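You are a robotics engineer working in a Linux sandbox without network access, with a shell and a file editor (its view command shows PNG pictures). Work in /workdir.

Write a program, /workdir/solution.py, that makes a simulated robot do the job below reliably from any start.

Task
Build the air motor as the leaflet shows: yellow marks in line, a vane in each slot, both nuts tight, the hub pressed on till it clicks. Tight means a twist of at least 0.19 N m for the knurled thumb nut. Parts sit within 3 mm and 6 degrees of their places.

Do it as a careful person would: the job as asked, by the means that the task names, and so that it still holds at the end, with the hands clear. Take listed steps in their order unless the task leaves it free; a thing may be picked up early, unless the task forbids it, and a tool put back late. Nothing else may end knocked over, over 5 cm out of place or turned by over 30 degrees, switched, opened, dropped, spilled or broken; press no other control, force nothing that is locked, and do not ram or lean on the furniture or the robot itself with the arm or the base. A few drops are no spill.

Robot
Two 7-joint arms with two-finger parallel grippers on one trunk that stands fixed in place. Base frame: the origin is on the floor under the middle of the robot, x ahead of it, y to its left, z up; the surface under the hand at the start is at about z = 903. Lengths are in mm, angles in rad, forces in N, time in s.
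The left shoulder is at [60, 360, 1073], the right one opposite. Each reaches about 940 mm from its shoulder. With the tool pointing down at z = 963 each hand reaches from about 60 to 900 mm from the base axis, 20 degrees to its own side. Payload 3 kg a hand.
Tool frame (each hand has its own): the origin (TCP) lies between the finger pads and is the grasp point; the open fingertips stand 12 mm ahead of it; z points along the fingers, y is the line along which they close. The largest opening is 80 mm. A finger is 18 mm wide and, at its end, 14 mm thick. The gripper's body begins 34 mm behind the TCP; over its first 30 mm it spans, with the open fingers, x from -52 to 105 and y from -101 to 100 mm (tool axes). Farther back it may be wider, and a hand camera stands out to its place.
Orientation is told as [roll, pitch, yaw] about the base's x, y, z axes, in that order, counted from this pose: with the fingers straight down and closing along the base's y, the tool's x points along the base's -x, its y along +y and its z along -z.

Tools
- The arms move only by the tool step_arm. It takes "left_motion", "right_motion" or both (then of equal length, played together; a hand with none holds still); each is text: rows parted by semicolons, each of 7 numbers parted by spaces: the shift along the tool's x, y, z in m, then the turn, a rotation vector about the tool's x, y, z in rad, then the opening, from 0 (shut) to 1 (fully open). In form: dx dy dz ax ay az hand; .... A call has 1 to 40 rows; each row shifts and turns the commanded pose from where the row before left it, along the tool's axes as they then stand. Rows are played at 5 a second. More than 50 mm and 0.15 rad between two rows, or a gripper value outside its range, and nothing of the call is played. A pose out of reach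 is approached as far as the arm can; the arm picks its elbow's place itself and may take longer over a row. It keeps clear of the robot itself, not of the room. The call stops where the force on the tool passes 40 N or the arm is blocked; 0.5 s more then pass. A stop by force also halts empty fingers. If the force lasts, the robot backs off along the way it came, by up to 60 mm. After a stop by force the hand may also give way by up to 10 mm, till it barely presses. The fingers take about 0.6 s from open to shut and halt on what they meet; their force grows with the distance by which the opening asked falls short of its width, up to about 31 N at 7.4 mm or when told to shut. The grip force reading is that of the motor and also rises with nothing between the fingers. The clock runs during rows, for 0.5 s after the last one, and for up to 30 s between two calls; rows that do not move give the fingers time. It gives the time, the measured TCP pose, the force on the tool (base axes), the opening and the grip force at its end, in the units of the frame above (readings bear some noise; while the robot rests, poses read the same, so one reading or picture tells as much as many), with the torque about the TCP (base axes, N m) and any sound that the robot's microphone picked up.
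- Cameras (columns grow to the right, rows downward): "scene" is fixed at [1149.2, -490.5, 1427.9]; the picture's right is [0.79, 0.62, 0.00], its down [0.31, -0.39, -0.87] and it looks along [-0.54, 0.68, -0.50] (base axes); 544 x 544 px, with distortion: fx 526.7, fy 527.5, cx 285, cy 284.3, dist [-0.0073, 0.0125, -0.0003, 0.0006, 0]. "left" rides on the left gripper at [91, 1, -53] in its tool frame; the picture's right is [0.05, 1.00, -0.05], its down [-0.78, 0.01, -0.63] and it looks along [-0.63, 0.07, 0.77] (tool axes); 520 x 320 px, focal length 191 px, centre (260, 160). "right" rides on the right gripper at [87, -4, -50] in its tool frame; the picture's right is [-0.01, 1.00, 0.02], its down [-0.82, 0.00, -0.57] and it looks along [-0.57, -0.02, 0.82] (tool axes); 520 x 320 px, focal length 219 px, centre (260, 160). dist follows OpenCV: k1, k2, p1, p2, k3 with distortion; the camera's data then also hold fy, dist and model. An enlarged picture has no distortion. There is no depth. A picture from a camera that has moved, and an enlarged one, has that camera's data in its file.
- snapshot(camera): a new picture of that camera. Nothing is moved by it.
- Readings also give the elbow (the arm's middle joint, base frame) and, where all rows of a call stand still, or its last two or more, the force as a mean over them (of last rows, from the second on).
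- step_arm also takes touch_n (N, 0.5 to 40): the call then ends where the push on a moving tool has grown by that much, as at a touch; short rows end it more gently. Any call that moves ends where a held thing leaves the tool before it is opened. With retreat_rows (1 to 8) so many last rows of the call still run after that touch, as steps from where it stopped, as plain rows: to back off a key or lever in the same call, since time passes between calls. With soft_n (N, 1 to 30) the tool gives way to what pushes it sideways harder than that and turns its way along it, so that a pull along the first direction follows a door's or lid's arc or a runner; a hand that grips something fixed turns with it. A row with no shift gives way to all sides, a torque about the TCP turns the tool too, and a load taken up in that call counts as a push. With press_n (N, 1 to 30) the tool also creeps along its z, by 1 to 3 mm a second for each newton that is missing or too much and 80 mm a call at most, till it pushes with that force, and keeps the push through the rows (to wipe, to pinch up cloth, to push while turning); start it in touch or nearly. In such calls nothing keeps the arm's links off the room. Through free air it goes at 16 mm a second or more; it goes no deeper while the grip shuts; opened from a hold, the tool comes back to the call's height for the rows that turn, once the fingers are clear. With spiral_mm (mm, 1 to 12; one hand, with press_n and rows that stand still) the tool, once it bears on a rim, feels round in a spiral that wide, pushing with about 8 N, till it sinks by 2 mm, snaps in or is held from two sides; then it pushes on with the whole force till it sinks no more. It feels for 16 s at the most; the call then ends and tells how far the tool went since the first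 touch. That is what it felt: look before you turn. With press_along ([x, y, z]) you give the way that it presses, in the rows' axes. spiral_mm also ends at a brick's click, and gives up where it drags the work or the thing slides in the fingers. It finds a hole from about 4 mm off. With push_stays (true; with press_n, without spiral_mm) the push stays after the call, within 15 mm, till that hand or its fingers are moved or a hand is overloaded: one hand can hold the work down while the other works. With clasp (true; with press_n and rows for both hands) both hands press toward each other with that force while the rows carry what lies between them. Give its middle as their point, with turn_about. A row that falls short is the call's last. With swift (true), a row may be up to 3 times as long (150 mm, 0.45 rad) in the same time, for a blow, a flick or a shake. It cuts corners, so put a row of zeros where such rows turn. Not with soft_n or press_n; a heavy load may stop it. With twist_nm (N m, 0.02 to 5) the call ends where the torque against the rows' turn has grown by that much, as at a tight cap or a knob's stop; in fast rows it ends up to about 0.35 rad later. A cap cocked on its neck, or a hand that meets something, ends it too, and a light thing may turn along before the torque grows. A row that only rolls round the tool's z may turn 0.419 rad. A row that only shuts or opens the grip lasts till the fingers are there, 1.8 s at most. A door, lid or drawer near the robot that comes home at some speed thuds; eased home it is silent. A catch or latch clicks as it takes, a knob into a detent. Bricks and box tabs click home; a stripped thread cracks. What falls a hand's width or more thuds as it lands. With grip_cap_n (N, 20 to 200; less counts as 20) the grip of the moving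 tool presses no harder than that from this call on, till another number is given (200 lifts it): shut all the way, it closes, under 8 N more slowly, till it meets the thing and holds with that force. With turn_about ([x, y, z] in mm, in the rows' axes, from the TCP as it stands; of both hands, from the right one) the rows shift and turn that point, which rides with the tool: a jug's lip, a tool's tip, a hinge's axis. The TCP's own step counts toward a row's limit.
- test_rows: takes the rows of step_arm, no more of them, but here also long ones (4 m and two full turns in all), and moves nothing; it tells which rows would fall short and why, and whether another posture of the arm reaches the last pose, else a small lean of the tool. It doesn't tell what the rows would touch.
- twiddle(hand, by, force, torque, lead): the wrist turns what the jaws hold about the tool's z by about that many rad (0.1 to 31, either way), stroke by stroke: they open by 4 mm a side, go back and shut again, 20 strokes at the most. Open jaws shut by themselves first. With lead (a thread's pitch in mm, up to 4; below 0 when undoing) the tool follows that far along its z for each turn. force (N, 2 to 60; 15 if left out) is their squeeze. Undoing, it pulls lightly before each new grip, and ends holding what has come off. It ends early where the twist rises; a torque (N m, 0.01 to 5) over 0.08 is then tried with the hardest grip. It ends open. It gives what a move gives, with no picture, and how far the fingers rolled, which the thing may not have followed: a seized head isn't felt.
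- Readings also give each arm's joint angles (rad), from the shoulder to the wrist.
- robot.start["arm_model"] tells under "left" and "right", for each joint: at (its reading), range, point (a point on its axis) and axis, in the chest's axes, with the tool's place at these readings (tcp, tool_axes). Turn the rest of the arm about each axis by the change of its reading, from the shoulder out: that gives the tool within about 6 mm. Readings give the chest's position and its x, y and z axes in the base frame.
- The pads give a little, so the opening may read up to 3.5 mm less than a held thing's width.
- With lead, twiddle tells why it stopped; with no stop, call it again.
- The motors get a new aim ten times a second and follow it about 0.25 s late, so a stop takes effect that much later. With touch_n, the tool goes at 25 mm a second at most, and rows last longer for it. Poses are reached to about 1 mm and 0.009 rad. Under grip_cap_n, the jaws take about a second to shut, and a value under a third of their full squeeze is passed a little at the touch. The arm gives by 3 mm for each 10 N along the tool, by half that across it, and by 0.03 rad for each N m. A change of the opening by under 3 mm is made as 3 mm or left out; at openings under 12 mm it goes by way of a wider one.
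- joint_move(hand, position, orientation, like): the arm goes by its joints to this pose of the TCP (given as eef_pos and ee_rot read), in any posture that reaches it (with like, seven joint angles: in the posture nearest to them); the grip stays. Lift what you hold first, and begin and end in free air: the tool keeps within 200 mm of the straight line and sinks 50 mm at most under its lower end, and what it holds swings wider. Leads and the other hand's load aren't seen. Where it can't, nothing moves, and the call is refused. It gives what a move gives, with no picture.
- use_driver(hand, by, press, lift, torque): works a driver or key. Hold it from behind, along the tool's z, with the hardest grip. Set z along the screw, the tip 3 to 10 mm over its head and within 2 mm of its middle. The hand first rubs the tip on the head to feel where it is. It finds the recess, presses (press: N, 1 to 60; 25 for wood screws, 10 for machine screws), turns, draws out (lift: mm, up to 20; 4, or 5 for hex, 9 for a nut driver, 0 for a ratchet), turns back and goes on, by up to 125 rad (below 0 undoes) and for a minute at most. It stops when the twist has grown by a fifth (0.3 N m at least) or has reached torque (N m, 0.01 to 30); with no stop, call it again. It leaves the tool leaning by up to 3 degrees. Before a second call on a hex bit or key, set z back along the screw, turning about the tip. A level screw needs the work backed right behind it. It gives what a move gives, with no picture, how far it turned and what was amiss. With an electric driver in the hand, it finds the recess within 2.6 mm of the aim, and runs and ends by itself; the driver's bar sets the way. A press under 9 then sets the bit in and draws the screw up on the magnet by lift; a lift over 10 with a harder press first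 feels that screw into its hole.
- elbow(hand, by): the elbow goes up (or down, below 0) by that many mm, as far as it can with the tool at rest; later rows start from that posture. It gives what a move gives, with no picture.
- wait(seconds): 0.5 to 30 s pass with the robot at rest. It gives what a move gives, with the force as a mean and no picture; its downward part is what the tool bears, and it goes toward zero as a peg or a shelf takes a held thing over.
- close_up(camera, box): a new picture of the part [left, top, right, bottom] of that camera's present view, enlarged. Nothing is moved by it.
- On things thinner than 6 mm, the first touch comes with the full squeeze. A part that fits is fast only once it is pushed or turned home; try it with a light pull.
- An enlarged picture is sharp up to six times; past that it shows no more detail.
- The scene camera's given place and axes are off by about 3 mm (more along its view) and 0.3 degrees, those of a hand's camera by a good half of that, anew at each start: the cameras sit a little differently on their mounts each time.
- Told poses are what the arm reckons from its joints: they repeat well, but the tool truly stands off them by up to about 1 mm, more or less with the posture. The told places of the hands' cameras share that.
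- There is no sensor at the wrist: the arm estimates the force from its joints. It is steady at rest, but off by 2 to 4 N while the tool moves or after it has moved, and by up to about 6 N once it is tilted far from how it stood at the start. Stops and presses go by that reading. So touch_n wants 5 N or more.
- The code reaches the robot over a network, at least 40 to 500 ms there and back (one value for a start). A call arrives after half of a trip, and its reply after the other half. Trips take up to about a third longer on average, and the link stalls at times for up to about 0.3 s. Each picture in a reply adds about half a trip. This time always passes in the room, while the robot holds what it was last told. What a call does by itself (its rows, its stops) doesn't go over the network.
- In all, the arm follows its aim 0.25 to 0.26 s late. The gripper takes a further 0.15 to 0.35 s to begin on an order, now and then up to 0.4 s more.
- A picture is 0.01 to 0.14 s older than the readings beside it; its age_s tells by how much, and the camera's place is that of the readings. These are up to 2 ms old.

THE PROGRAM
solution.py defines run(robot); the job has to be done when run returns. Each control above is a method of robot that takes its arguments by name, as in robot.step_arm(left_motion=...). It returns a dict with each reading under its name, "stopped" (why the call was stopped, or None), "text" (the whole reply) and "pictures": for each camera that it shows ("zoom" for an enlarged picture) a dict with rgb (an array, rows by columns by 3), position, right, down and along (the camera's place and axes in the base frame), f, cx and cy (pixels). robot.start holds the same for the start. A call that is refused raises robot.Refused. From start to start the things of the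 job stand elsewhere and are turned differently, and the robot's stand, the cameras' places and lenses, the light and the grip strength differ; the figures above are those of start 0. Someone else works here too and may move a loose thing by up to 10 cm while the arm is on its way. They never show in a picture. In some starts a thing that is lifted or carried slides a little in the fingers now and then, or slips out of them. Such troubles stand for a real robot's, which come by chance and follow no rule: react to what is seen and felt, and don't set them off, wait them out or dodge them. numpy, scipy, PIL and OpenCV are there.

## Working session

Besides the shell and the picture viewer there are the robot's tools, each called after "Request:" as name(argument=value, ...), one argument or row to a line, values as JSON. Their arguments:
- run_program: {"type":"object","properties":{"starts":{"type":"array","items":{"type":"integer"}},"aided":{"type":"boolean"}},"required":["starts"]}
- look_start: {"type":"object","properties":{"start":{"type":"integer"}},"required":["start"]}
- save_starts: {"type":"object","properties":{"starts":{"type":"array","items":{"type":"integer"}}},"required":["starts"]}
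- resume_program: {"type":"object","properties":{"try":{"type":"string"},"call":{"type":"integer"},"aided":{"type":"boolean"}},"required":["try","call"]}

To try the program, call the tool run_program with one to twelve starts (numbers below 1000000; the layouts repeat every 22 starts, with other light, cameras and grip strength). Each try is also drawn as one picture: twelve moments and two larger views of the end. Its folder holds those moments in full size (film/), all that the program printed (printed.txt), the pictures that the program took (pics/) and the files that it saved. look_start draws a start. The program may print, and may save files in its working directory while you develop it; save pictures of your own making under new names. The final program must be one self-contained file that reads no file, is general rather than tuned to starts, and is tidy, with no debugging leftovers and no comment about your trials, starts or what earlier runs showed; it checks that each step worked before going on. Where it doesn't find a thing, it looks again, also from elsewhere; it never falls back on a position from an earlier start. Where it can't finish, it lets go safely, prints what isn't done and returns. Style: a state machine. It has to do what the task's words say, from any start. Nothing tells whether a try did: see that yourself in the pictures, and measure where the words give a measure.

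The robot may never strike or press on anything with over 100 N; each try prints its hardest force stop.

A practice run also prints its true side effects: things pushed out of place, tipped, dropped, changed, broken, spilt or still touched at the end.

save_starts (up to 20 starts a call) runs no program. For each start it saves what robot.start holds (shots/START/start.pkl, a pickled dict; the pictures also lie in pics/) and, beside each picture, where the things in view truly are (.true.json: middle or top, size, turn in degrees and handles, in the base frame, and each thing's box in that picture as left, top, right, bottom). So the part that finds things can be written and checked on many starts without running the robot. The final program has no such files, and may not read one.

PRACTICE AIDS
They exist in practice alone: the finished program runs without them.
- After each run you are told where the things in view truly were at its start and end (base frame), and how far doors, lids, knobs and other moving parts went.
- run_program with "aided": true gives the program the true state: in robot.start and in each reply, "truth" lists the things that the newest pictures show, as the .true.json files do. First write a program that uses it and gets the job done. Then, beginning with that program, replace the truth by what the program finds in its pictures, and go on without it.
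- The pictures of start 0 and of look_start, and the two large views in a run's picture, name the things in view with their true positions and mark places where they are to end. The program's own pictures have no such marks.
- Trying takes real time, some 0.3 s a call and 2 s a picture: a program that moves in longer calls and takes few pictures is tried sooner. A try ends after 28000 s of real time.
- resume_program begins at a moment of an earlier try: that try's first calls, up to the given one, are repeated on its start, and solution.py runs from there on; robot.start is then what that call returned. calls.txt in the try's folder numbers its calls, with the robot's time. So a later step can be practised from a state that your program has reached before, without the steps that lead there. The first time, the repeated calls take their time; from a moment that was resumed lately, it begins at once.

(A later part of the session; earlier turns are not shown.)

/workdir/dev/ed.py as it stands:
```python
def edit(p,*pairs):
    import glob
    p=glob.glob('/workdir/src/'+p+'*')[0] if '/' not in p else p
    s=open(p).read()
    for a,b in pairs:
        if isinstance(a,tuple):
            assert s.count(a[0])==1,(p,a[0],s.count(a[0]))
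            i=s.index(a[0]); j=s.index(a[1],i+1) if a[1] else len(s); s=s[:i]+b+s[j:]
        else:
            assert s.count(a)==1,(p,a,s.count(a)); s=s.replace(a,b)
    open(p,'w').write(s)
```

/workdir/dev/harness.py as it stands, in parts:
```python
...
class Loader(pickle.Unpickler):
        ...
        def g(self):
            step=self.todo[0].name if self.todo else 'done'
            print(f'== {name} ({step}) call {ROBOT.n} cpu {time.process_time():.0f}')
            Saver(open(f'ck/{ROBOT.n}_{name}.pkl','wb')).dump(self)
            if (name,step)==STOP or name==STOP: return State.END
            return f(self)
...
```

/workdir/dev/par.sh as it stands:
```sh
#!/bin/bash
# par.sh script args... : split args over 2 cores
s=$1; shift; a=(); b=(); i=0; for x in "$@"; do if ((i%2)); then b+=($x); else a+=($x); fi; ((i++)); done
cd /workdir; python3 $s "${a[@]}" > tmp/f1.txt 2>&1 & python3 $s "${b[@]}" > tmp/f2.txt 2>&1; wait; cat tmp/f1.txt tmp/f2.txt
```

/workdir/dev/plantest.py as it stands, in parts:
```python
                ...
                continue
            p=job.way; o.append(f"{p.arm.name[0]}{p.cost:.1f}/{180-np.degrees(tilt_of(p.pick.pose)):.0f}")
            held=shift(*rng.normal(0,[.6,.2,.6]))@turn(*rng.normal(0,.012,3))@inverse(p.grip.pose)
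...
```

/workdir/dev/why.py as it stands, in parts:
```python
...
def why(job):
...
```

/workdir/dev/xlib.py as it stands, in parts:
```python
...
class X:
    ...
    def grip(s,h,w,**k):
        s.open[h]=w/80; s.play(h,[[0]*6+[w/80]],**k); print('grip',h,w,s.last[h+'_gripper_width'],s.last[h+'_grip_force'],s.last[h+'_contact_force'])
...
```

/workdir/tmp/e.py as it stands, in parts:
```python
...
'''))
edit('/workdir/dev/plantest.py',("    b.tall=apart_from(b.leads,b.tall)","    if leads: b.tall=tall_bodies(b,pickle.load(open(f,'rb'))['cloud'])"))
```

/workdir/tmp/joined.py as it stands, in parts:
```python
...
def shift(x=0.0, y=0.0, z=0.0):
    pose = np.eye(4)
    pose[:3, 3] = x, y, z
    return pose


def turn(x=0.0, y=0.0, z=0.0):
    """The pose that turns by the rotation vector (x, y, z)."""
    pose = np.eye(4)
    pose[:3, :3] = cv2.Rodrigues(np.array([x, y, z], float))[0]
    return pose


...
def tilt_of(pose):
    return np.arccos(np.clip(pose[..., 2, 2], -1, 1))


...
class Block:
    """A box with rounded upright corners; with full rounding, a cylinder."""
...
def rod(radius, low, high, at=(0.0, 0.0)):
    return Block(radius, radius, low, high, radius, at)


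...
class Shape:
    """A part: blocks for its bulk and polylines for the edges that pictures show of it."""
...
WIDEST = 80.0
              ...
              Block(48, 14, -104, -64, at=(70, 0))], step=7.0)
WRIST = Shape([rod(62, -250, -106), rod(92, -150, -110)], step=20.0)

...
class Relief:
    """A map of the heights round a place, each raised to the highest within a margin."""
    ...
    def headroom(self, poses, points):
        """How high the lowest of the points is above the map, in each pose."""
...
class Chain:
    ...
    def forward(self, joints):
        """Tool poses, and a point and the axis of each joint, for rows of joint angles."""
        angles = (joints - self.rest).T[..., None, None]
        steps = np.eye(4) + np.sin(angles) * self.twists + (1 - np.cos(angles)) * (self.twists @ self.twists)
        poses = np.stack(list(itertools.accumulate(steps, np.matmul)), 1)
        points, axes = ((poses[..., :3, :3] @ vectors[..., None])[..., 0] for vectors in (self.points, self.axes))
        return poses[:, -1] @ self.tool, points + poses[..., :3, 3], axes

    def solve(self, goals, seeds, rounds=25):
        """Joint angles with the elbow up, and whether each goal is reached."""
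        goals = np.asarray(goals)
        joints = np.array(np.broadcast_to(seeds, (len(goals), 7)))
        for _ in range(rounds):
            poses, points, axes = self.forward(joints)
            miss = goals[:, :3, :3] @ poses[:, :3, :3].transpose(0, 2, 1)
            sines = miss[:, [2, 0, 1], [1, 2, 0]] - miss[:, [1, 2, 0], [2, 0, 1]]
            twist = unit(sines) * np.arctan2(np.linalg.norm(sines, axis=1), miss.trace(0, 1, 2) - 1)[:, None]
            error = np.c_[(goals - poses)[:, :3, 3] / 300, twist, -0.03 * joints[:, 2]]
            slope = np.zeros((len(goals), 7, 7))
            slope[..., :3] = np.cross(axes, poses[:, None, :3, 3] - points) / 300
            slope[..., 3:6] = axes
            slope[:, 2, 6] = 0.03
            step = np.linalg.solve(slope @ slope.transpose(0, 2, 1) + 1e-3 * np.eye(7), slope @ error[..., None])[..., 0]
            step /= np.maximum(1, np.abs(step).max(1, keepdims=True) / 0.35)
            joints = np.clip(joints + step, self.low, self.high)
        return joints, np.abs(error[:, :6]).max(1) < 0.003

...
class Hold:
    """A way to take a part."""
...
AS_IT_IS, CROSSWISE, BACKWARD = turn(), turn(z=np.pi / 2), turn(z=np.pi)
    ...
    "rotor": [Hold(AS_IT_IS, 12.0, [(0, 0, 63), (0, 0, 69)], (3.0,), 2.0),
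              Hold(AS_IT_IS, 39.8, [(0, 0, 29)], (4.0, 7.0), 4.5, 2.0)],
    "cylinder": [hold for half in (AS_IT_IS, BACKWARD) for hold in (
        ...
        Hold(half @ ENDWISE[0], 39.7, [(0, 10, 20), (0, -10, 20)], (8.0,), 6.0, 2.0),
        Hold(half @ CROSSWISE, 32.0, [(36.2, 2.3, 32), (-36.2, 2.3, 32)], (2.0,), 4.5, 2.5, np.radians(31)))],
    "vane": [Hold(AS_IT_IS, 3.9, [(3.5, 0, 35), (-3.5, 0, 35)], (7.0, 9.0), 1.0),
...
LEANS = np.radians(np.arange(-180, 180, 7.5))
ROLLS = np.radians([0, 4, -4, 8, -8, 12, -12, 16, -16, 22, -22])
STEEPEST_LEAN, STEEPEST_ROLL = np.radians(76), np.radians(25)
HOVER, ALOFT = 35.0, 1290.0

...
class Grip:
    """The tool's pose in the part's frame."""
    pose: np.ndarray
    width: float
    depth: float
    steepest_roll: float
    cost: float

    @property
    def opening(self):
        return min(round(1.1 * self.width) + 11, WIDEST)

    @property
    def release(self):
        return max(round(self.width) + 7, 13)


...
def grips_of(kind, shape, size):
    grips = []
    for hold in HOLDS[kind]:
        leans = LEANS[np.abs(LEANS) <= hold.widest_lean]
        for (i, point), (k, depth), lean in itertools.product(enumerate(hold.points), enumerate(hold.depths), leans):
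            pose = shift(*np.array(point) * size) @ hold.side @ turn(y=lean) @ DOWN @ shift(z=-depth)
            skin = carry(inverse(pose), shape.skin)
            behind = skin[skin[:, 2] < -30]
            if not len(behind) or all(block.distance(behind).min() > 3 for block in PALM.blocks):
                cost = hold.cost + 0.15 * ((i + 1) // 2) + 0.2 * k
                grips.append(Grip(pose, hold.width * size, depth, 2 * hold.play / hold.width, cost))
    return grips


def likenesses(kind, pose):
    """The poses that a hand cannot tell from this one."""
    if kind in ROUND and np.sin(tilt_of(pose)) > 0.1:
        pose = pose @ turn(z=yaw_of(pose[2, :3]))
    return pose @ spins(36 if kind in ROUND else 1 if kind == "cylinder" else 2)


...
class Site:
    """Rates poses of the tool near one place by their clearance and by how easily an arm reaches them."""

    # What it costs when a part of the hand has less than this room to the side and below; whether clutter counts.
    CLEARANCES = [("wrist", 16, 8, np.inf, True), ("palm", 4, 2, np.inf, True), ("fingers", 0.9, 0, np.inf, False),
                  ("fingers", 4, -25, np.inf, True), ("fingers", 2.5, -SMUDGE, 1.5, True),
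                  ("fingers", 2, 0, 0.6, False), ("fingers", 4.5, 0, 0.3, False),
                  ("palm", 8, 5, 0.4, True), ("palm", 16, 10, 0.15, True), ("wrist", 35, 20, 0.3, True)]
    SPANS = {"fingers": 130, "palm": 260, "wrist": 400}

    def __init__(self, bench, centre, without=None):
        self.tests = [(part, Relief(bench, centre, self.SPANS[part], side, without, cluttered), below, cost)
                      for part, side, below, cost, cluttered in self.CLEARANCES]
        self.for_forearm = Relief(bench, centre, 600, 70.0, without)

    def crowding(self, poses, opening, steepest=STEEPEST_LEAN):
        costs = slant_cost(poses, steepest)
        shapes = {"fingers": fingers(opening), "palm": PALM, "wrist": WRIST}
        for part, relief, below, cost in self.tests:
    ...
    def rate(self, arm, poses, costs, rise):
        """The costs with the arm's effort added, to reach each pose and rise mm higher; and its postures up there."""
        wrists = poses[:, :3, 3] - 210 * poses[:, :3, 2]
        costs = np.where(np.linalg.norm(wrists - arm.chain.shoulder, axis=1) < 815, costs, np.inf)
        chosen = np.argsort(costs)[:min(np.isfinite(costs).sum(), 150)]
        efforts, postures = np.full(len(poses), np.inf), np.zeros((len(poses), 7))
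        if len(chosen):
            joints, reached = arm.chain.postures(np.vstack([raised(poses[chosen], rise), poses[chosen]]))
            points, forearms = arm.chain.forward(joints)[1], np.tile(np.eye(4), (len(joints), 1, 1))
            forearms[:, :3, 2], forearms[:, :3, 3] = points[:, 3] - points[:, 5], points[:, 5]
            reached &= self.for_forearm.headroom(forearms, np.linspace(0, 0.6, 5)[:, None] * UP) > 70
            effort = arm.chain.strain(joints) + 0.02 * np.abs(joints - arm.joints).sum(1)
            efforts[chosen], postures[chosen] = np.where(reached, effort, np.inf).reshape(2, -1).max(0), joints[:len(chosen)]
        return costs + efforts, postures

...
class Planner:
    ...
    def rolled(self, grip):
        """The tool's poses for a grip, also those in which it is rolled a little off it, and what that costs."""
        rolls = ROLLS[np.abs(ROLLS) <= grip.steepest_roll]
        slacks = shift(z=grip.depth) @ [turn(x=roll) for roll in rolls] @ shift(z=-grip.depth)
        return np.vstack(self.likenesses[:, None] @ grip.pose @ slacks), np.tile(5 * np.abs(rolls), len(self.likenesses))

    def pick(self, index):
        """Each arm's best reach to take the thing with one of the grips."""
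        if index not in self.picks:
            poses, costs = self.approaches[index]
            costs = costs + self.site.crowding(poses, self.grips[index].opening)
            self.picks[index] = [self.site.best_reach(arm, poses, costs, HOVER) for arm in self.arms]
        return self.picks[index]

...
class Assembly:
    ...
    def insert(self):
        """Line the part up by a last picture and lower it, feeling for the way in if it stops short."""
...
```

View /workdir/tmp/m.png

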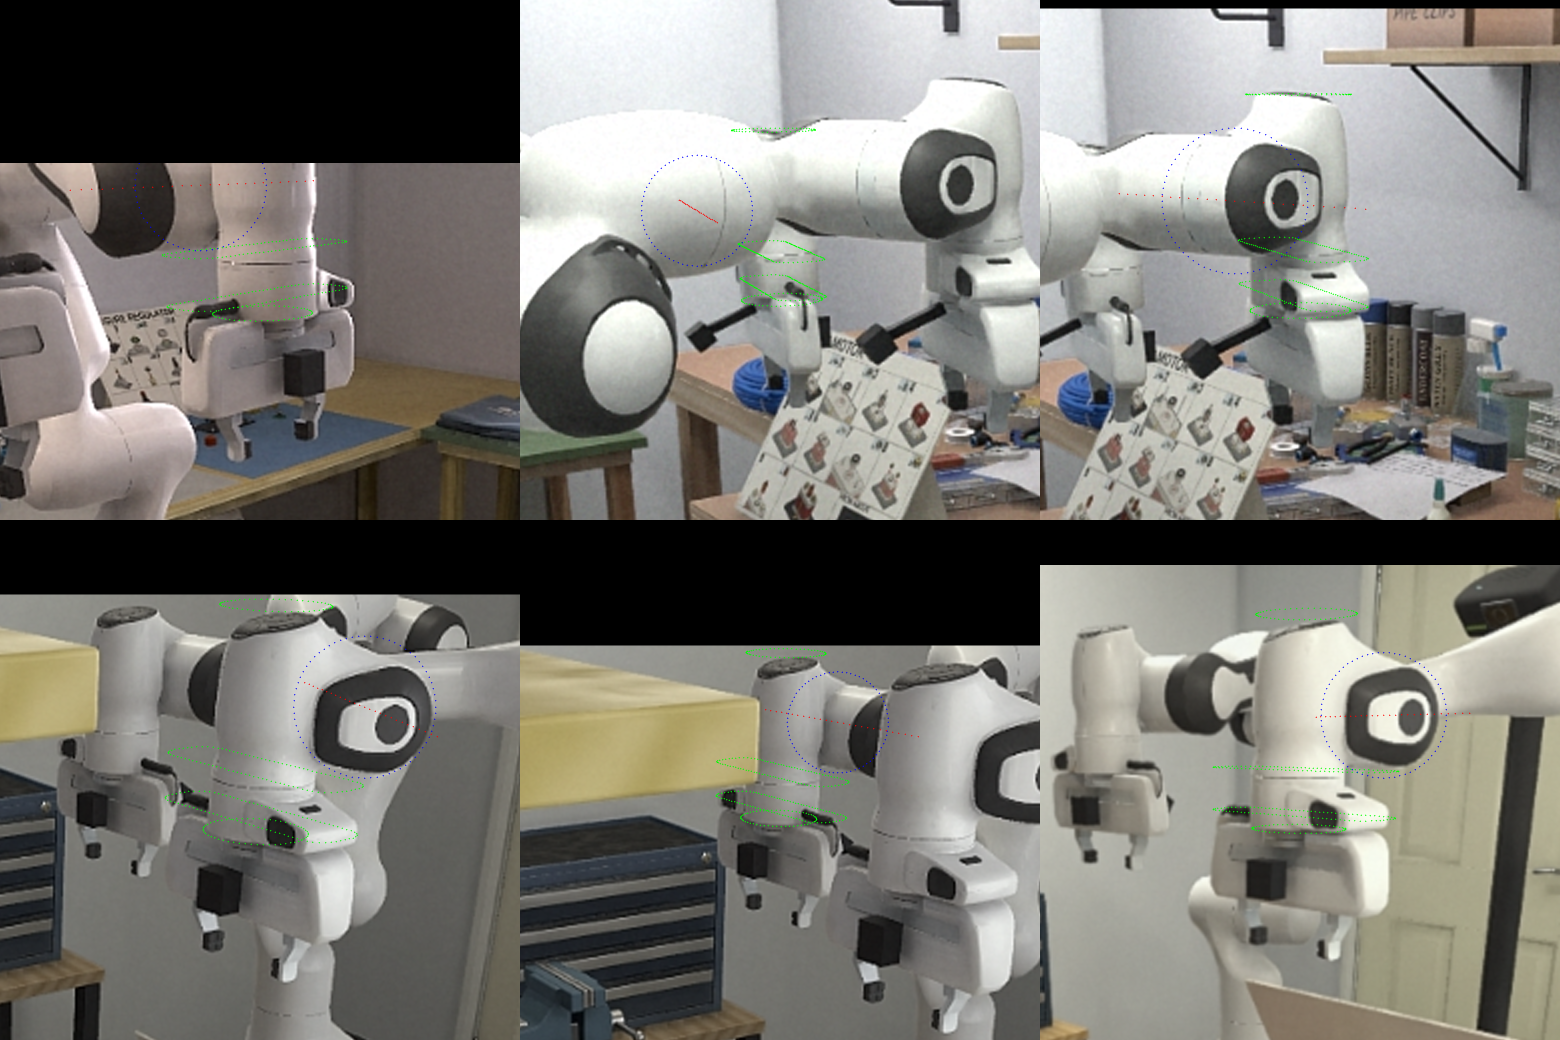

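```bash
cd /workdir && cat > /tmp/e4.py <<'EOF'
import sys; sys.path.insert(0,'/workdir/dev')
from ed import edit
edit('b_',("WRIST = Shape([rod(62, -250, -106), rod(92, -150, -110)], step=20.0)","WRIST = Shape([rod(46, -170, -106), rod(60, -270, -170), Block(32, 102, -160, -106, 20)], step=15.0)"))
edit('f_',
("self.for_forearm = Relief(bench, centre, 600, 70.0, without)","self.for_forearm = Relief(bench, centre, 600, 45.0, without)"),
(("            points, forearms = arm","            effort = "),"""            reached &= self.for_forearm.headroom(arm.chain.forearms(joints), self.FOREARM) > 65
"""),
("""    SPANS = {"fingers": 130, "palm": 260, "wrist": 400}
""","""    SPANS = {"fingers": 130, "palm": 260, "wrist": 400}
    FOREARM = np.array(list(itertools.product((-45, 0, 45), (0,), np.linspace(0, 0.6, 5))))
"""),
("Hold(AS_IT_IS, 39.8, [(0, 0, 29)], (4.0, 7.0), 4.5, 2.0)","Hold(AS_IT_IS, 39.8, [(0, 0, z) for z in (29, 38, 21, 14)], (4.0, 7.0), 4.5, 2.0)"),
("""4.5, 2.5, np.radians(31)))],""","""4.5, 2.5, np.radians(31)),
        Hold(half @ CROSSWISE, 33.0, [(35.6, 2.3, 39.7), (-35.6, 2.3, 39.7)], (1.0,), 4.5, 3.0, np.radians(55)))],"""),
("22, -22])\n","22, -22])\nSKEWS = np.radians([0, 15, 30])\n"),
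("""    steepest_roll: float
    cost: float
""","""    steepest_roll: float
    skew: float  # by how much the hand is turned off the grip as it closes on the part
    cost: float
"""),
("return min(round(1.1 * self.width) + 11, WIDEST)","return min(round(1.1 * (self.width + 22 * np.sin(self.skew)) / np.cos(self.skew)) + 11, WIDEST)"),
("""                grips.append(Grip(pose, hold.width * size, depth, 2 * hold.play / hold.width, cost))
""","""                grips += [Grip(pose, hold.width * size, depth, 2 * hold.play / hold.width, skew, cost + 12 * skew)
                          for skew in SKEWS if skew * hold.width < 22]
"""),
(("        \"\"\"The tool's poses for a grip","    def pick("),'''        """The tool's poses for a grip, also those in which it is rolled a little off it, and what that costs."""
        rolls, skews = ROLLS[np.abs(ROLLS) <= grip.steepest_roll], {grip.skew, -grip.skew}
        pads = self.likenesses[:, None, None] @ grip.pose @ shift(z=grip.depth)
        poses = np.array([[turn(z=skew)] for skew in skews]) @ pads @ [turn(x=roll) for roll in rolls]
        poses[..., 3] = pads[..., 3]
        return poses.reshape(-1, 4, 4) @ shift(z=-grip.depth), np.tile(5 * np.abs(rolls), len(pads) * len(skews))

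'''))
edit('e_',("    def solve(self, goals",'''    def forearms(self, joints):
        """For each posture, a frame in the wrist whose x is the wrist's axis and whose z reaches to the elbow."""
        _, points, axes = self.forward(joints)
        frames = np.tile(np.eye(4), (len(joints), 1, 1))
        frames[:, :3, 0], frames[:, :3, 2], frames[:, :3, 3] = axes[:, 5], points[:, 3] - points[:, 5], points[:, 5]
        return frames

    def solve(self, goals'''))
edit('/workdir/dev/why.py',("roll{np","skew{np.degrees(g.skew):.0f} roll{np"))
edit('/workdir/dev/plantest.py',("""np.degrees(tilt_of(p.pick.pose)):.0f}")""","""np.degrees(tilt_of(p.pick.pose)):.0f}"+f"(w{p.grip.width:.0f}s{np.degrees(p.grip.skew):.0f})"*int(p.grip.cost>=2))"""))
EOF
python3 /tmp/e4.py; time dev/par.sh dev/why.py 16:hub 21:hub 16:rotor 19:hub 5:cylinder 3:plate | grep -v leans
```

```text
16:hub
  hub [ 913.   -161.    918.84] axis [-0.75  0.66 -0.05] x [-0.6  -0.7  -0.39] dist [1000, 876]
   r lack 2.9 wr/palm/fing/clut[13.9 13.5 -2.5 22.5] w21 d8.5 at[ 0.  0. 19.] skew30 roll0 z[ 0.34  0.1  -0.94] x[ 0.92 -0.24  0.3 ]
   r lack 5.6 wr/palm/fing/clut[23.2  6.  -5.2 19.8] w21 d8.5 at[ 0.  0. 14.] skew30 roll16 z[ 0.34  0.16 -0.93] x[ 0.91 -0.32  0.27]
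   r lack 5.7 wr/palm/fing/clut[11.   8.9 -5.3 19.7] w21 d6.5 at[ 0.  0. 19.] skew30 roll12 z[ 0.34  0.14 -0.93] x[ 0.93 -0.19  0.31]
   r lack 10.6 wr/palm/fing/clut[-8.1 11.7 -2.2 22.8] w21 d8.5 at[ 0.  0. 19.] skew15 roll22 z[ 0.35  0.06 -0.93] x[ 0.87 -0.39  0.3 ]
16:rotor
  rotor [938.    21.   927.84] axis [ 1.   -0.06  0.01] x [0.05 0.87 0.5 ] dist [941, 957]
5:cylinder
  cylinder [901.   -58.   924.92] axis [0.32 0.05 0.95] x [ 0.16 -0.99 -0.  ] dist [939, 894]
   r lack 0.1 wr/palm/fing/clut[79.6  8.9 15.5 36.9] w32 d1.0 at[34.  2. 38.] skew30 roll12 z[ 0.55  0.18 -0.82] x[-0.65 -0.53 -0.55]
   r lack 0.1 wr/palm/fing/clut[79.5  8.8 24.2 49.2] w32 d1.0 at[34.  2. 38.] skew15 roll12 z[ 0.56  0.15 -0.81] x[-0.83  0.09 -0.55]
   r lack 0.2 wr/palm/fing/clut[79.5  8.8 24.8 49.8] w32 d1.0 at[34.  2. 38.] skew0 roll12 z[ 0.5   0.29 -0.81] x[-0.82 -0.13 -0.55]
   r lack 0.2 wr/palm/fing/clut[78.3 35.9 24.2 49.2] w32 d1.0 at[34.  2. 38.] skew15 roll12 z[ 0.56  0.15 -0.81] x[ 0.83 -0.09  0.55]
21:hub
  hub [ 775.   -192.    900.24] axis [-0.93 -0.37 -0.02] x [ 0.3  -0.71 -0.64] dist [903, 735]
   r lack 0.1 wr/palm/fing/clut[67.6 33.7  2.6 21.8] w29 d7.0 at[ 0.  0. 15.] skew15 roll0 z[-0.02  0.34 -0.94] x[-0.12  0.93  0.34]
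   r lack 0.1 wr/palm/fing/clut[77.3 34.8  0.2 25.2] w29 d7.0 at[ 0.  4. 15.] skew15 roll4 z[-0.09  0.33 -0.94] x[-0.12  0.93  0.34]
   r lack 0.1 wr/palm/fing/clut[81.9 26.2  1.9 23.4] w29 d7.0 at[ 0.  0. 15.] skew15 roll4 z[ 0.09  0.01 -1.  ] x[ 0.12 -0.99 -0.  ]
   r lack 0.1 wr/palm/fing/clut[81.  28.7  1.9 26.9] w29 d7.0 at[ 0. -4. 15.] skew15 roll4 z[ 0.09  0.01 -1.  ] x[ 0.12 -0.99 -0.  ]
19:hub
  hub [820.  91. 925.] axis [-0.12  0.99  0.  ] x [-0.  0. -1.] dist [806, 884]
   r lack 21.7 wr/palm/fing/clut[ 23.3  -8.9 -12.3  12.7] w21 d8.5 at[0. 0. 8.] skew30 roll22 z[ 0.05  0.85 -0.52] x[0.06 0.52 0.85]
   r lack 23.5 wr/palm/fing/clut[ 20.1 -11.  -12.1  12.8] w21 d8.5 at[0. 0. 8.] skew15 roll4 z[ 0.05  0.87 -0.5 ] x[0.07 0.5  0.87]
   l lack 23.8 wr/palm/fing/clut[ 10.4 -23.6   3.   28. ] w29 d7.0 at[ 0.  4. 15.] skew15 roll4 z[ 0.03 -0.06 -1.  ] x[0.93 0.38 0.  ]
   l lack 23.9 wr/palm/fing/clut[ 25.8 -23.6   3.   28. ] w29 d7.0 at[ 0.  0. 15.] skew15 roll4 z[ 0.03 -0.06 -1.  ] x[0.93 0.38 0.  ]
3:plate
  plate [852.   -40.   921.38] axis [0. 0. 1.] x [-0.19  0.98  0.  ] dist [887, 855]
   r lack 0.3 wr/palm/fing/clut[73.1 31.8  1.6 26.6] w53 d8.5 at[11.  0.  7.] skew15 roll8 z[ 0.17  0.37 -0.91] x[-0.06 -0.92 -0.38]
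   r lack 1.0 wr/palm/fing/clut[70.8 29.5 -0.6 24.4] w53 d6.0 at[11.  0.  7.] skew15 roll8 z[ 0.17  0.37 -0.91] x[-0.06 -0.92 -0.38]
   l lack 1.6 wr/palm/fing/clut[78.8 -1.3  1.5 26.5] w53 d8.5 at[11.  0.  7.] skew15 roll8 z[ 0.34 -0.38 -0.86] x[-0.38  0.78 -0.5 ]
   l lack 4.5 wr/palm/fing/clut[76.7 -3.4 -0.7 24.3] w53 d6.0 at[11.  0.  7.] skew15 roll8 z[ 0.34 -0.38 -0.86] x[-0.38  0.78 -0.5 ]
real	0m17.853s
user	0m28.996s
sys	0m0.334s
```

```bash
cd /workdir && ls && wc -l src/*.py && cat mk.sh && cat src/a_*.py src/b_*.py
```

```text
__pycache__
dev
mk.sh
pics
runs
shots
solution.py
src
start0
tmp
  219 src/a_geometry.py
   86 src/b_parts.py
  174 src/c_vision.py
  129 src/d_bench.py
  203 src/e_arm.py
  313 src/f_plan.py
  318 src/g_find.py
  506 src/h_states.py
 1948 total
#!/bin/bash
# mk.sh [python lines appended] : dev build with harness.  mk.sh final : clean build
cd /workdir
if [ "$1" = final ]; then cat src/*.py > solution.py; else
(echo 'import os; os.environ["OPENBLAS_NUM_THREADS"]="1"'; cat src/*.py dev/harness.py; echo 'cv2.setNumThreads(1)'; echo "$1") > solution.py; fi
python3 -m py_compile solution.py
import itertools
from collections import Counter
from dataclasses import dataclass
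from enum import Enum, auto
from functools import lru_cache

import cv2
import numpy as np
from scipy import ndimage
from scipy.spatial import cKDTree
from scipy.spatial.transform import Rotation

# ---------------------------------------------------------------- poses

UP = np.array([0.0, 0.0, 1.0])


def shift(x=0.0, y=0.0, z=0.0):
    pose = np.eye(4)
    pose[:3, 3] = x, y, z
    return pose


def turn(x=0.0, y=0.0, z=0.0):
    """The pose that turns by the rotation vector (x, y, z)."""
    pose = np.eye(4)
    pose[:3, :3] = cv2.Rodrigues(np.array([x, y, z], float))[0]
    return pose


def inverse(pose):
    out = np.eye(4)
    out[:3, :3] = pose[:3, :3].T
    out[:3, 3] = -pose[:3, 3] @ pose[:3, :3]
    return out


def carry(pose, points):
    return np.asarray(points, float) @ pose[:3, :3].T + pose[:3, 3]


def raised(pose, height):
    return shift(z=height) @ pose


def placed(pose, point):
    """The same orientation at another place."""
    out = pose.copy()
    out[:3, 3] = point
    return out


def turned(pose, vector, about=None):
    """The pose turned by a rotation vector in base axes, about a point or its own origin."""
    about = pose[:3, 3] if about is None else np.asarray(about, float)
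    return shift(*about) @ turn(*vector) @ shift(*-about) @ pose


def turn_between(start, end):
    """The rotation vector, in base axes, from one pose to another."""
    return Rotation.from_matrix(end[:3, :3] @ start[:3, :3].T).as_rotvec()


def length(vector):
    return float(np.linalg.norm(vector))


def gap(one, other):
    """How far apart two poses are, in mm at a hand's breadth from their origins."""
    return length((one - other)[:3, 3]) + 100 * length(turn_between(one, other))


def unit(vectors):
    return vectors / (np.linalg.norm(vectors, axis=-1, keepdims=True) + 1e-12)


def tilt_of(pose):
    return np.arccos(np.clip(pose[..., 2, 2], -1, 1))


def yaw_of(vector):
    return float(np.arctan2(vector[1], vector[0]))


def wrapped(angle, period=2 * np.pi):
    return (angle + period / 2) % period - period / 2


def spread_over(low, high, step):
    return np.linspace(low, high, int(np.ceil((high - low) / step)) + 1)


def lattice(half_sizes, step):
    """The points of a grid round the origin."""
    lines = [np.arange(-int(half / step), int(half / step) + 1) * float(step) for half in half_sizes]
    return np.stack(np.meshgrid(*lines, indexing="ij"), -1).reshape(-1, len(lines))


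def spins(count):
    return np.array([turn(z=2 * np.pi * k / count) for k in range(count)])


DOWN = turn(y=np.pi)

# ---------------------------------------------------------------- shapes


class Block:
    """A box with rounded upright corners; with full rounding, a cylinder."""

    def __init__(self, half_x, half_y, low, high, radius=0.0, at=(0.0, 0.0), yaw=0.0):
        self.half = np.array([half_x, half_y], float)
        self.low, self.high, self.radius, self.at, self.yaw = low, high, radius, np.array(at), yaw
        self.pose = turn(z=yaw) @ shift(*at)
        signs = np.array([[1, 1], [-1, 1], [-1, -1], [1, -1]])
        corners = np.unique(signs * (self.half - radius), axis=0)
        self.corners = carry(self.pose, np.c_[corners, np.zeros(len(corners))])
        angles = yaw + np.linspace(0, 2 * np.pi, 24 if radius else 4, endpoint=False)
        sides = np.c_[np.cos(angles), np.sin(angles), 0 * angles]
        self.normals = np.vstack([sides, UP, -UP])
        self.offsets = np.r_[(sides @ self.corners.T).max(1) + 0.99 * radius, high, -low]

    def scaled(self, size):
        return Block(*self.half * size, self.low * size, self.high * size, self.radius * size, self.at * size, self.yaw)

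    def hides(self, points, eye, margin):
        """Which of the points the block, grown by margin, hides from the eye."""
        outside = points @ self.normals.T - self.offsets - margin
        rate = (eye - points) @ self.normals.T + 1e-9
        crossing = -outside / rate
        enter = np.where(rate < 0, crossing, 0).max(1)
        leave = np.where(rate > 0, crossing, 1).min(1)
        return np.maximum(enter, 0) < np.minimum(leave, 1)

    def distance(self, points):
        local = carry(inverse(self.pose), points)
        over = np.abs(local[..., :2]) - self.half + self.radius
        side = np.linalg.norm(np.maximum(over, 0), axis=-1) + np.minimum(over.max(-1), 0) - self.radius
        end = np.maximum(self.low - local[..., 2], local[..., 2] - self.high)
        return np.hypot(np.maximum(side, 0), np.maximum(end, 0)) + np.minimum(np.maximum(side, end), 0)

    def rim(self, z):
        """The outline at one height, as a polyline."""
        inner, points = self.half - self.radius, []
        for k, sign in enumerate(([1, 1], [-1, 1], [-1, -1], [1, -1])):
            angles = (k + np.linspace(0, 1, 13)) * np.pi / 2
            points.append(sign * inner + self.radius * np.c_[np.cos(angles), np.sin(angles)])
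        points = np.vstack(points + [points[0][:1]])
        return carry(self.pose, np.c_[points, np.full(len(points), z)])

    def skin(self, step):
        """Points spread over the block's surface."""
        face = np.array(list(itertools.product(*(spread_over(-half, half, step) for half in self.half), [self.low])))
        face = carry(self.pose, face)
        face = face[self.distance(face) < 1e-6]
        wall = along(self.rim(0), step)[0]
        return np.vstack([face, face + (self.high - self.low) * UP,
                          *(wall + z * UP for z in spread_over(self.low, self.high, step))])

    def flanks(self, eye, step):
        """Points on the upright edges and outlines that the eye sees."""
        feet = self.corners
        if self.radius:
            away = (eye - feet) * [1, 1, 0]
            cos = np.minimum(self.radius / (np.linalg.norm(away, axis=1, keepdims=True) + 1e-9), 1)
            ahead = unit(away)
            across = ahead[:, [1, 0, 2]] * [-1, 1, 0] * np.sqrt(1 - cos ** 2)
            feet = np.vstack([feet + self.radius * (ahead * cos + side * across) for side in (-1, 1)])
        count = max(1, int((self.high - self.low) / step + 0.37))
        heights = self.low + (np.arange(count) + 0.5) / count * (self.high - self.low)
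        return (feet[:, None] + heights[:, None] * UP).reshape(-1, 3)


def rod(radius, low, high, at=(0.0, 0.0)):
    return Block(radius, radius, low, high, radius, at)


def ring(radius, z, at=(0.0, 0.0), start=0.0, end=2 * np.pi):
    angles = np.linspace(start, end, 73)
    return np.c_[at[0] + radius * np.cos(angles), at[1] + radius * np.sin(angles), np.full(73, z)]


def along(line, step):
    """Evenly spread points of a polyline, and its direction at each."""
    line = np.asarray(line, float)
    run = np.r_[0, np.cumsum(np.linalg.norm(np.diff(line, axis=0), axis=1))]
    count = max(1, int(run[-1] / step + 0.37))
    marks = (np.arange(count) + 0.5) / count * run[-1]
    before, after = (np.column_stack([np.interp(marks + d, run, c) for c in line.T]) for d in (-0.05, 0.05))
    return (before + after) / 2, unit(after - before)


class Shape:
    """A part: blocks for its bulk and polylines for the edges that pictures show of it."""

    def __init__(self, blocks, lines=(), step=3.0):
        self.blocks, self.lines = blocks, lines
        self.height = max(block.high for block in blocks)
        self.middle = np.array([0, 0, self.height / 2])
        skin = np.vstack([block.skin(step) for block in blocks])
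        self.skin = skin[np.sum([block.distance(skin) < 0.01 for block in blocks], axis=0) < 2]
        self.reach = float(np.linalg.norm(self.skin - self.middle, axis=1).max())
        self.sampled = {}

    def hides(self, points, eye, margin):
        return np.any([block.hides(points, eye, margin) for block in self.blocks], axis=0)

    def all_edges(self, eye, step):
        if step not in self.sampled:
            self.sampled[step] = [np.vstack(a) for a in zip(*(along(line, step) for line in self.lines))]
        points, ways = self.sampled[step]
        flanks = np.vstack([block.flanks(eye, step) for block in self.blocks])
        return np.vstack([points, flanks]), np.vstack([ways, np.tile(UP, (len(flanks), 1))])

    def edges(self, eye, step):
        """Points and directions of the edges in sight of an eye, all in the shape's frame."""
        points, ways = self.all_edges(eye, step)
        seen = ~self.hides(points, eye, -0.1)
        return points[seen], ways[seen]


# ---------------------------------------------------------------- the gripper

FINGERTIP = 12.0
WIDEST = 80.0
PALM = Shape([Block(18.5, 101, -58, -34, 4), Block(26, 103, -75, -58, 8), Block(31, 104, -106, -75, 10),
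              Block(17, 16.5, -80, -45, at=(-36, 0)), Block(14, 14, -90, -50, at=(96, 0)),
              Block(48, 14, -104, -64, at=(70, 0))], step=7.0)
WRIST = Shape([rod(46, -170, -106), rod(60, -270, -170), Block(32, 102, -160, -106, 20)], step=15.0)


@lru_cache(maxsize=None)
def fingers(opening):
    sections = [(8.8, 0, 14.4, -5.5, 9.5), (6.8, 0, 14.4, 9.5, FINGERTIP), (9.3, 8.3, 19.0, -11, -5.5),
                (9.8, 11, 22.5, -17, -11), (10.6, 11, 26.4, -34, -17)]
    return Shape([Block(half, (outer - inner) / 2, low, high, at=(0, side * (opening + inner + outer) / 2))
                  for side in (-1, 1) for half, inner, outer, low, high in sections], step=3.5)


def fingertip_edges(opening):
    """The edges of the fingertips as the hand's own camera sees them."""
    edges = [[(8.66, 9.43, -4.5), (8.66, 9.43, 7)], [(8.66, 14.35, -4.5), (8.66, 14.35, 7)],
             [(8.66, 2, -5.52), (8.66, 14, -5.52)], [(-8.66, 1.5, -5.52), (-8.66, 7.7, -5.52)],
             [(-8, 8.29, -5.52), (8, 8.29, -5.52)], [(6.7, 1.5, 11.32), (6.7, 13.5, 11.32)]]
    cores = [Block(1, 1, -1, 0, at=(0, side * (opening / 2 + 5))) for side in (-1, 1)]
    return Shape(cores, [(np.array(edge) + [0, opening / 2, 0]) * [1, side, 1] for edge in edges for side in (-1, 1)])


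# ---------------------------------------------------------------- the kit, at its nominal size

KIT = {"cylinder": 1, "plate": 1, "bearing": 2, "hub": 1, "vane": 4, "rotor": 1, "nut": 2}
TABLE_HEIGHT = 901.0
BOARD_CENTRE, BOARD_HALF, BOARD_THICKNESS = np.array([0.0, -30.0]), np.array([280.0, 120.0]), 12.0
STUD_X, STUD_TOP = 40.0, 99.0
DECK, CYLINDER_TOP, PLATE_TOP, POCKET_DEPTH = 32.0, 71.7, 84.7, 8.0
ROTOR_FOOT, ROTOR_FACE, ROTOR_LENGTH = 24.2, 46.8, 79.0
SHAFT_TOP = ROTOR_FOOT + ROTOR_LENGTH
VANE_RADIUS, HUB_BORE = 14.7, 14.0
VANE_HOLDER = Shape([Block(9, 5, 0, 11)])


def kit_shapes(size):
    """Every shape stands on its own z = 0; the yellow marks face its -y."""
    studs = [(side * STUD_X, 0) for side in (-1, 1)]
    quarters = np.arange(4) * np.pi / 2

    def slab(low, high):
        return Block(52, 28, low, high, 7.4)

    foot, deck = Block(84.4, 51.4, 0, 16), slab(16, DECK)
    stripe = [[(x, -28, DECK), (x, -28, 16), (x, -48, 16)] for x in (-4.1, 4.1)]
    base = ([foot, deck, *(rod(3, DECK, STUD_TOP, at) for at in studs)],
            [foot.rim(0), foot.rim(16), deck.rim(16), deck.rim(DECK), ring(15.3, DECK), *stripe])

    bearing = [rod(13.9, 0, 7.9)], [ring(13.8, 0), *(ring(r, 7.9) for r in (13.8, 11.74, 8.03, 6.85))]

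    slots = [line for side in (-1, 1) for line in (
        [(8, side * 3.05, ROTOR_FACE), (19.5, side * 3.05, ROTOR_FACE)],
        [(8, side * 2.25, 7.8), (19.5, side * 2.25, 7.8)],
        [(19.9, side * 2.25, 7.8), (19.9, side * 2.25, ROTOR_FACE - 1)])]
    rotor = ([rod(19.96, 7.8, ROTOR_FACE), rod(6, 0, ROTOR_LENGTH)],
             [ring(4.8, 0), ring(6, 1.2), ring(4.8, ROTOR_LENGTH), ring(6, ROTOR_LENGTH - 1.2),
              *(ring(19.96, z, start=a + 0.17, end=a + 1.4) for a in quarters for z in (7.8, ROTOR_FACE)),
              *(carry(turn(z=a), line) for a in quarters for line in slots)])

    body = slab(0, 39.7)
    faces = [line for z in (0, 39.7) for line in (body.rim(z), ring(22.5, z, (0, 2.3)), *(ring(4.47, z, at) for at in studs))]
    cylinder = [body], [*faces, *([(x, -28, 0), (x, -28, 39.7), (x, -23.5, 39.7)] for x in (-4.1, 4.1))]

    blade = Block(6.1, 1.92, 0, 38.6)
    vane = [blade], [blade.rim(0), blade.rim(38.6)]

    lid = slab(0, 13)
    plate = [lid], [lid.rim(0), lid.rim(13), ring(15.3, 13), ring(7, 0), *(ring(3.3, z, at) for at in studs for z in (0, 13))]

    nut = ([rod(11.6, 5.2, 15.7), rod(6.9, 0, 5.2)],
           [ring(11.6, 15.7), ring(11.6, 5.2), ring(6.9, 0), ring(3.3, 0), ring(3.3, 15.7)])

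    dogs = [Block(2.66, 3, 23.55, 29.75, at=(7.32, 0), yaw=k * 2 * np.pi / 3) for k in range(3)]
    hub = ([rod(10.95, 0, 23.55), *dogs],
           [ring(10.95, 0), ring(10.95, 23.55), ring(7.3, 0), *(dog.rim(29.75) for dog in dogs)])

    drawn = dict(base=base, bearing=bearing, rotor=rotor, cylinder=cylinder, vane=vane, plate=plate, nut=nut, hub=hub)
    return {name: Shape([block.scaled(size) for block in blocks], [np.array(line) * size for line in lines])
            for name, (blocks, lines) in drawn.items()}
```

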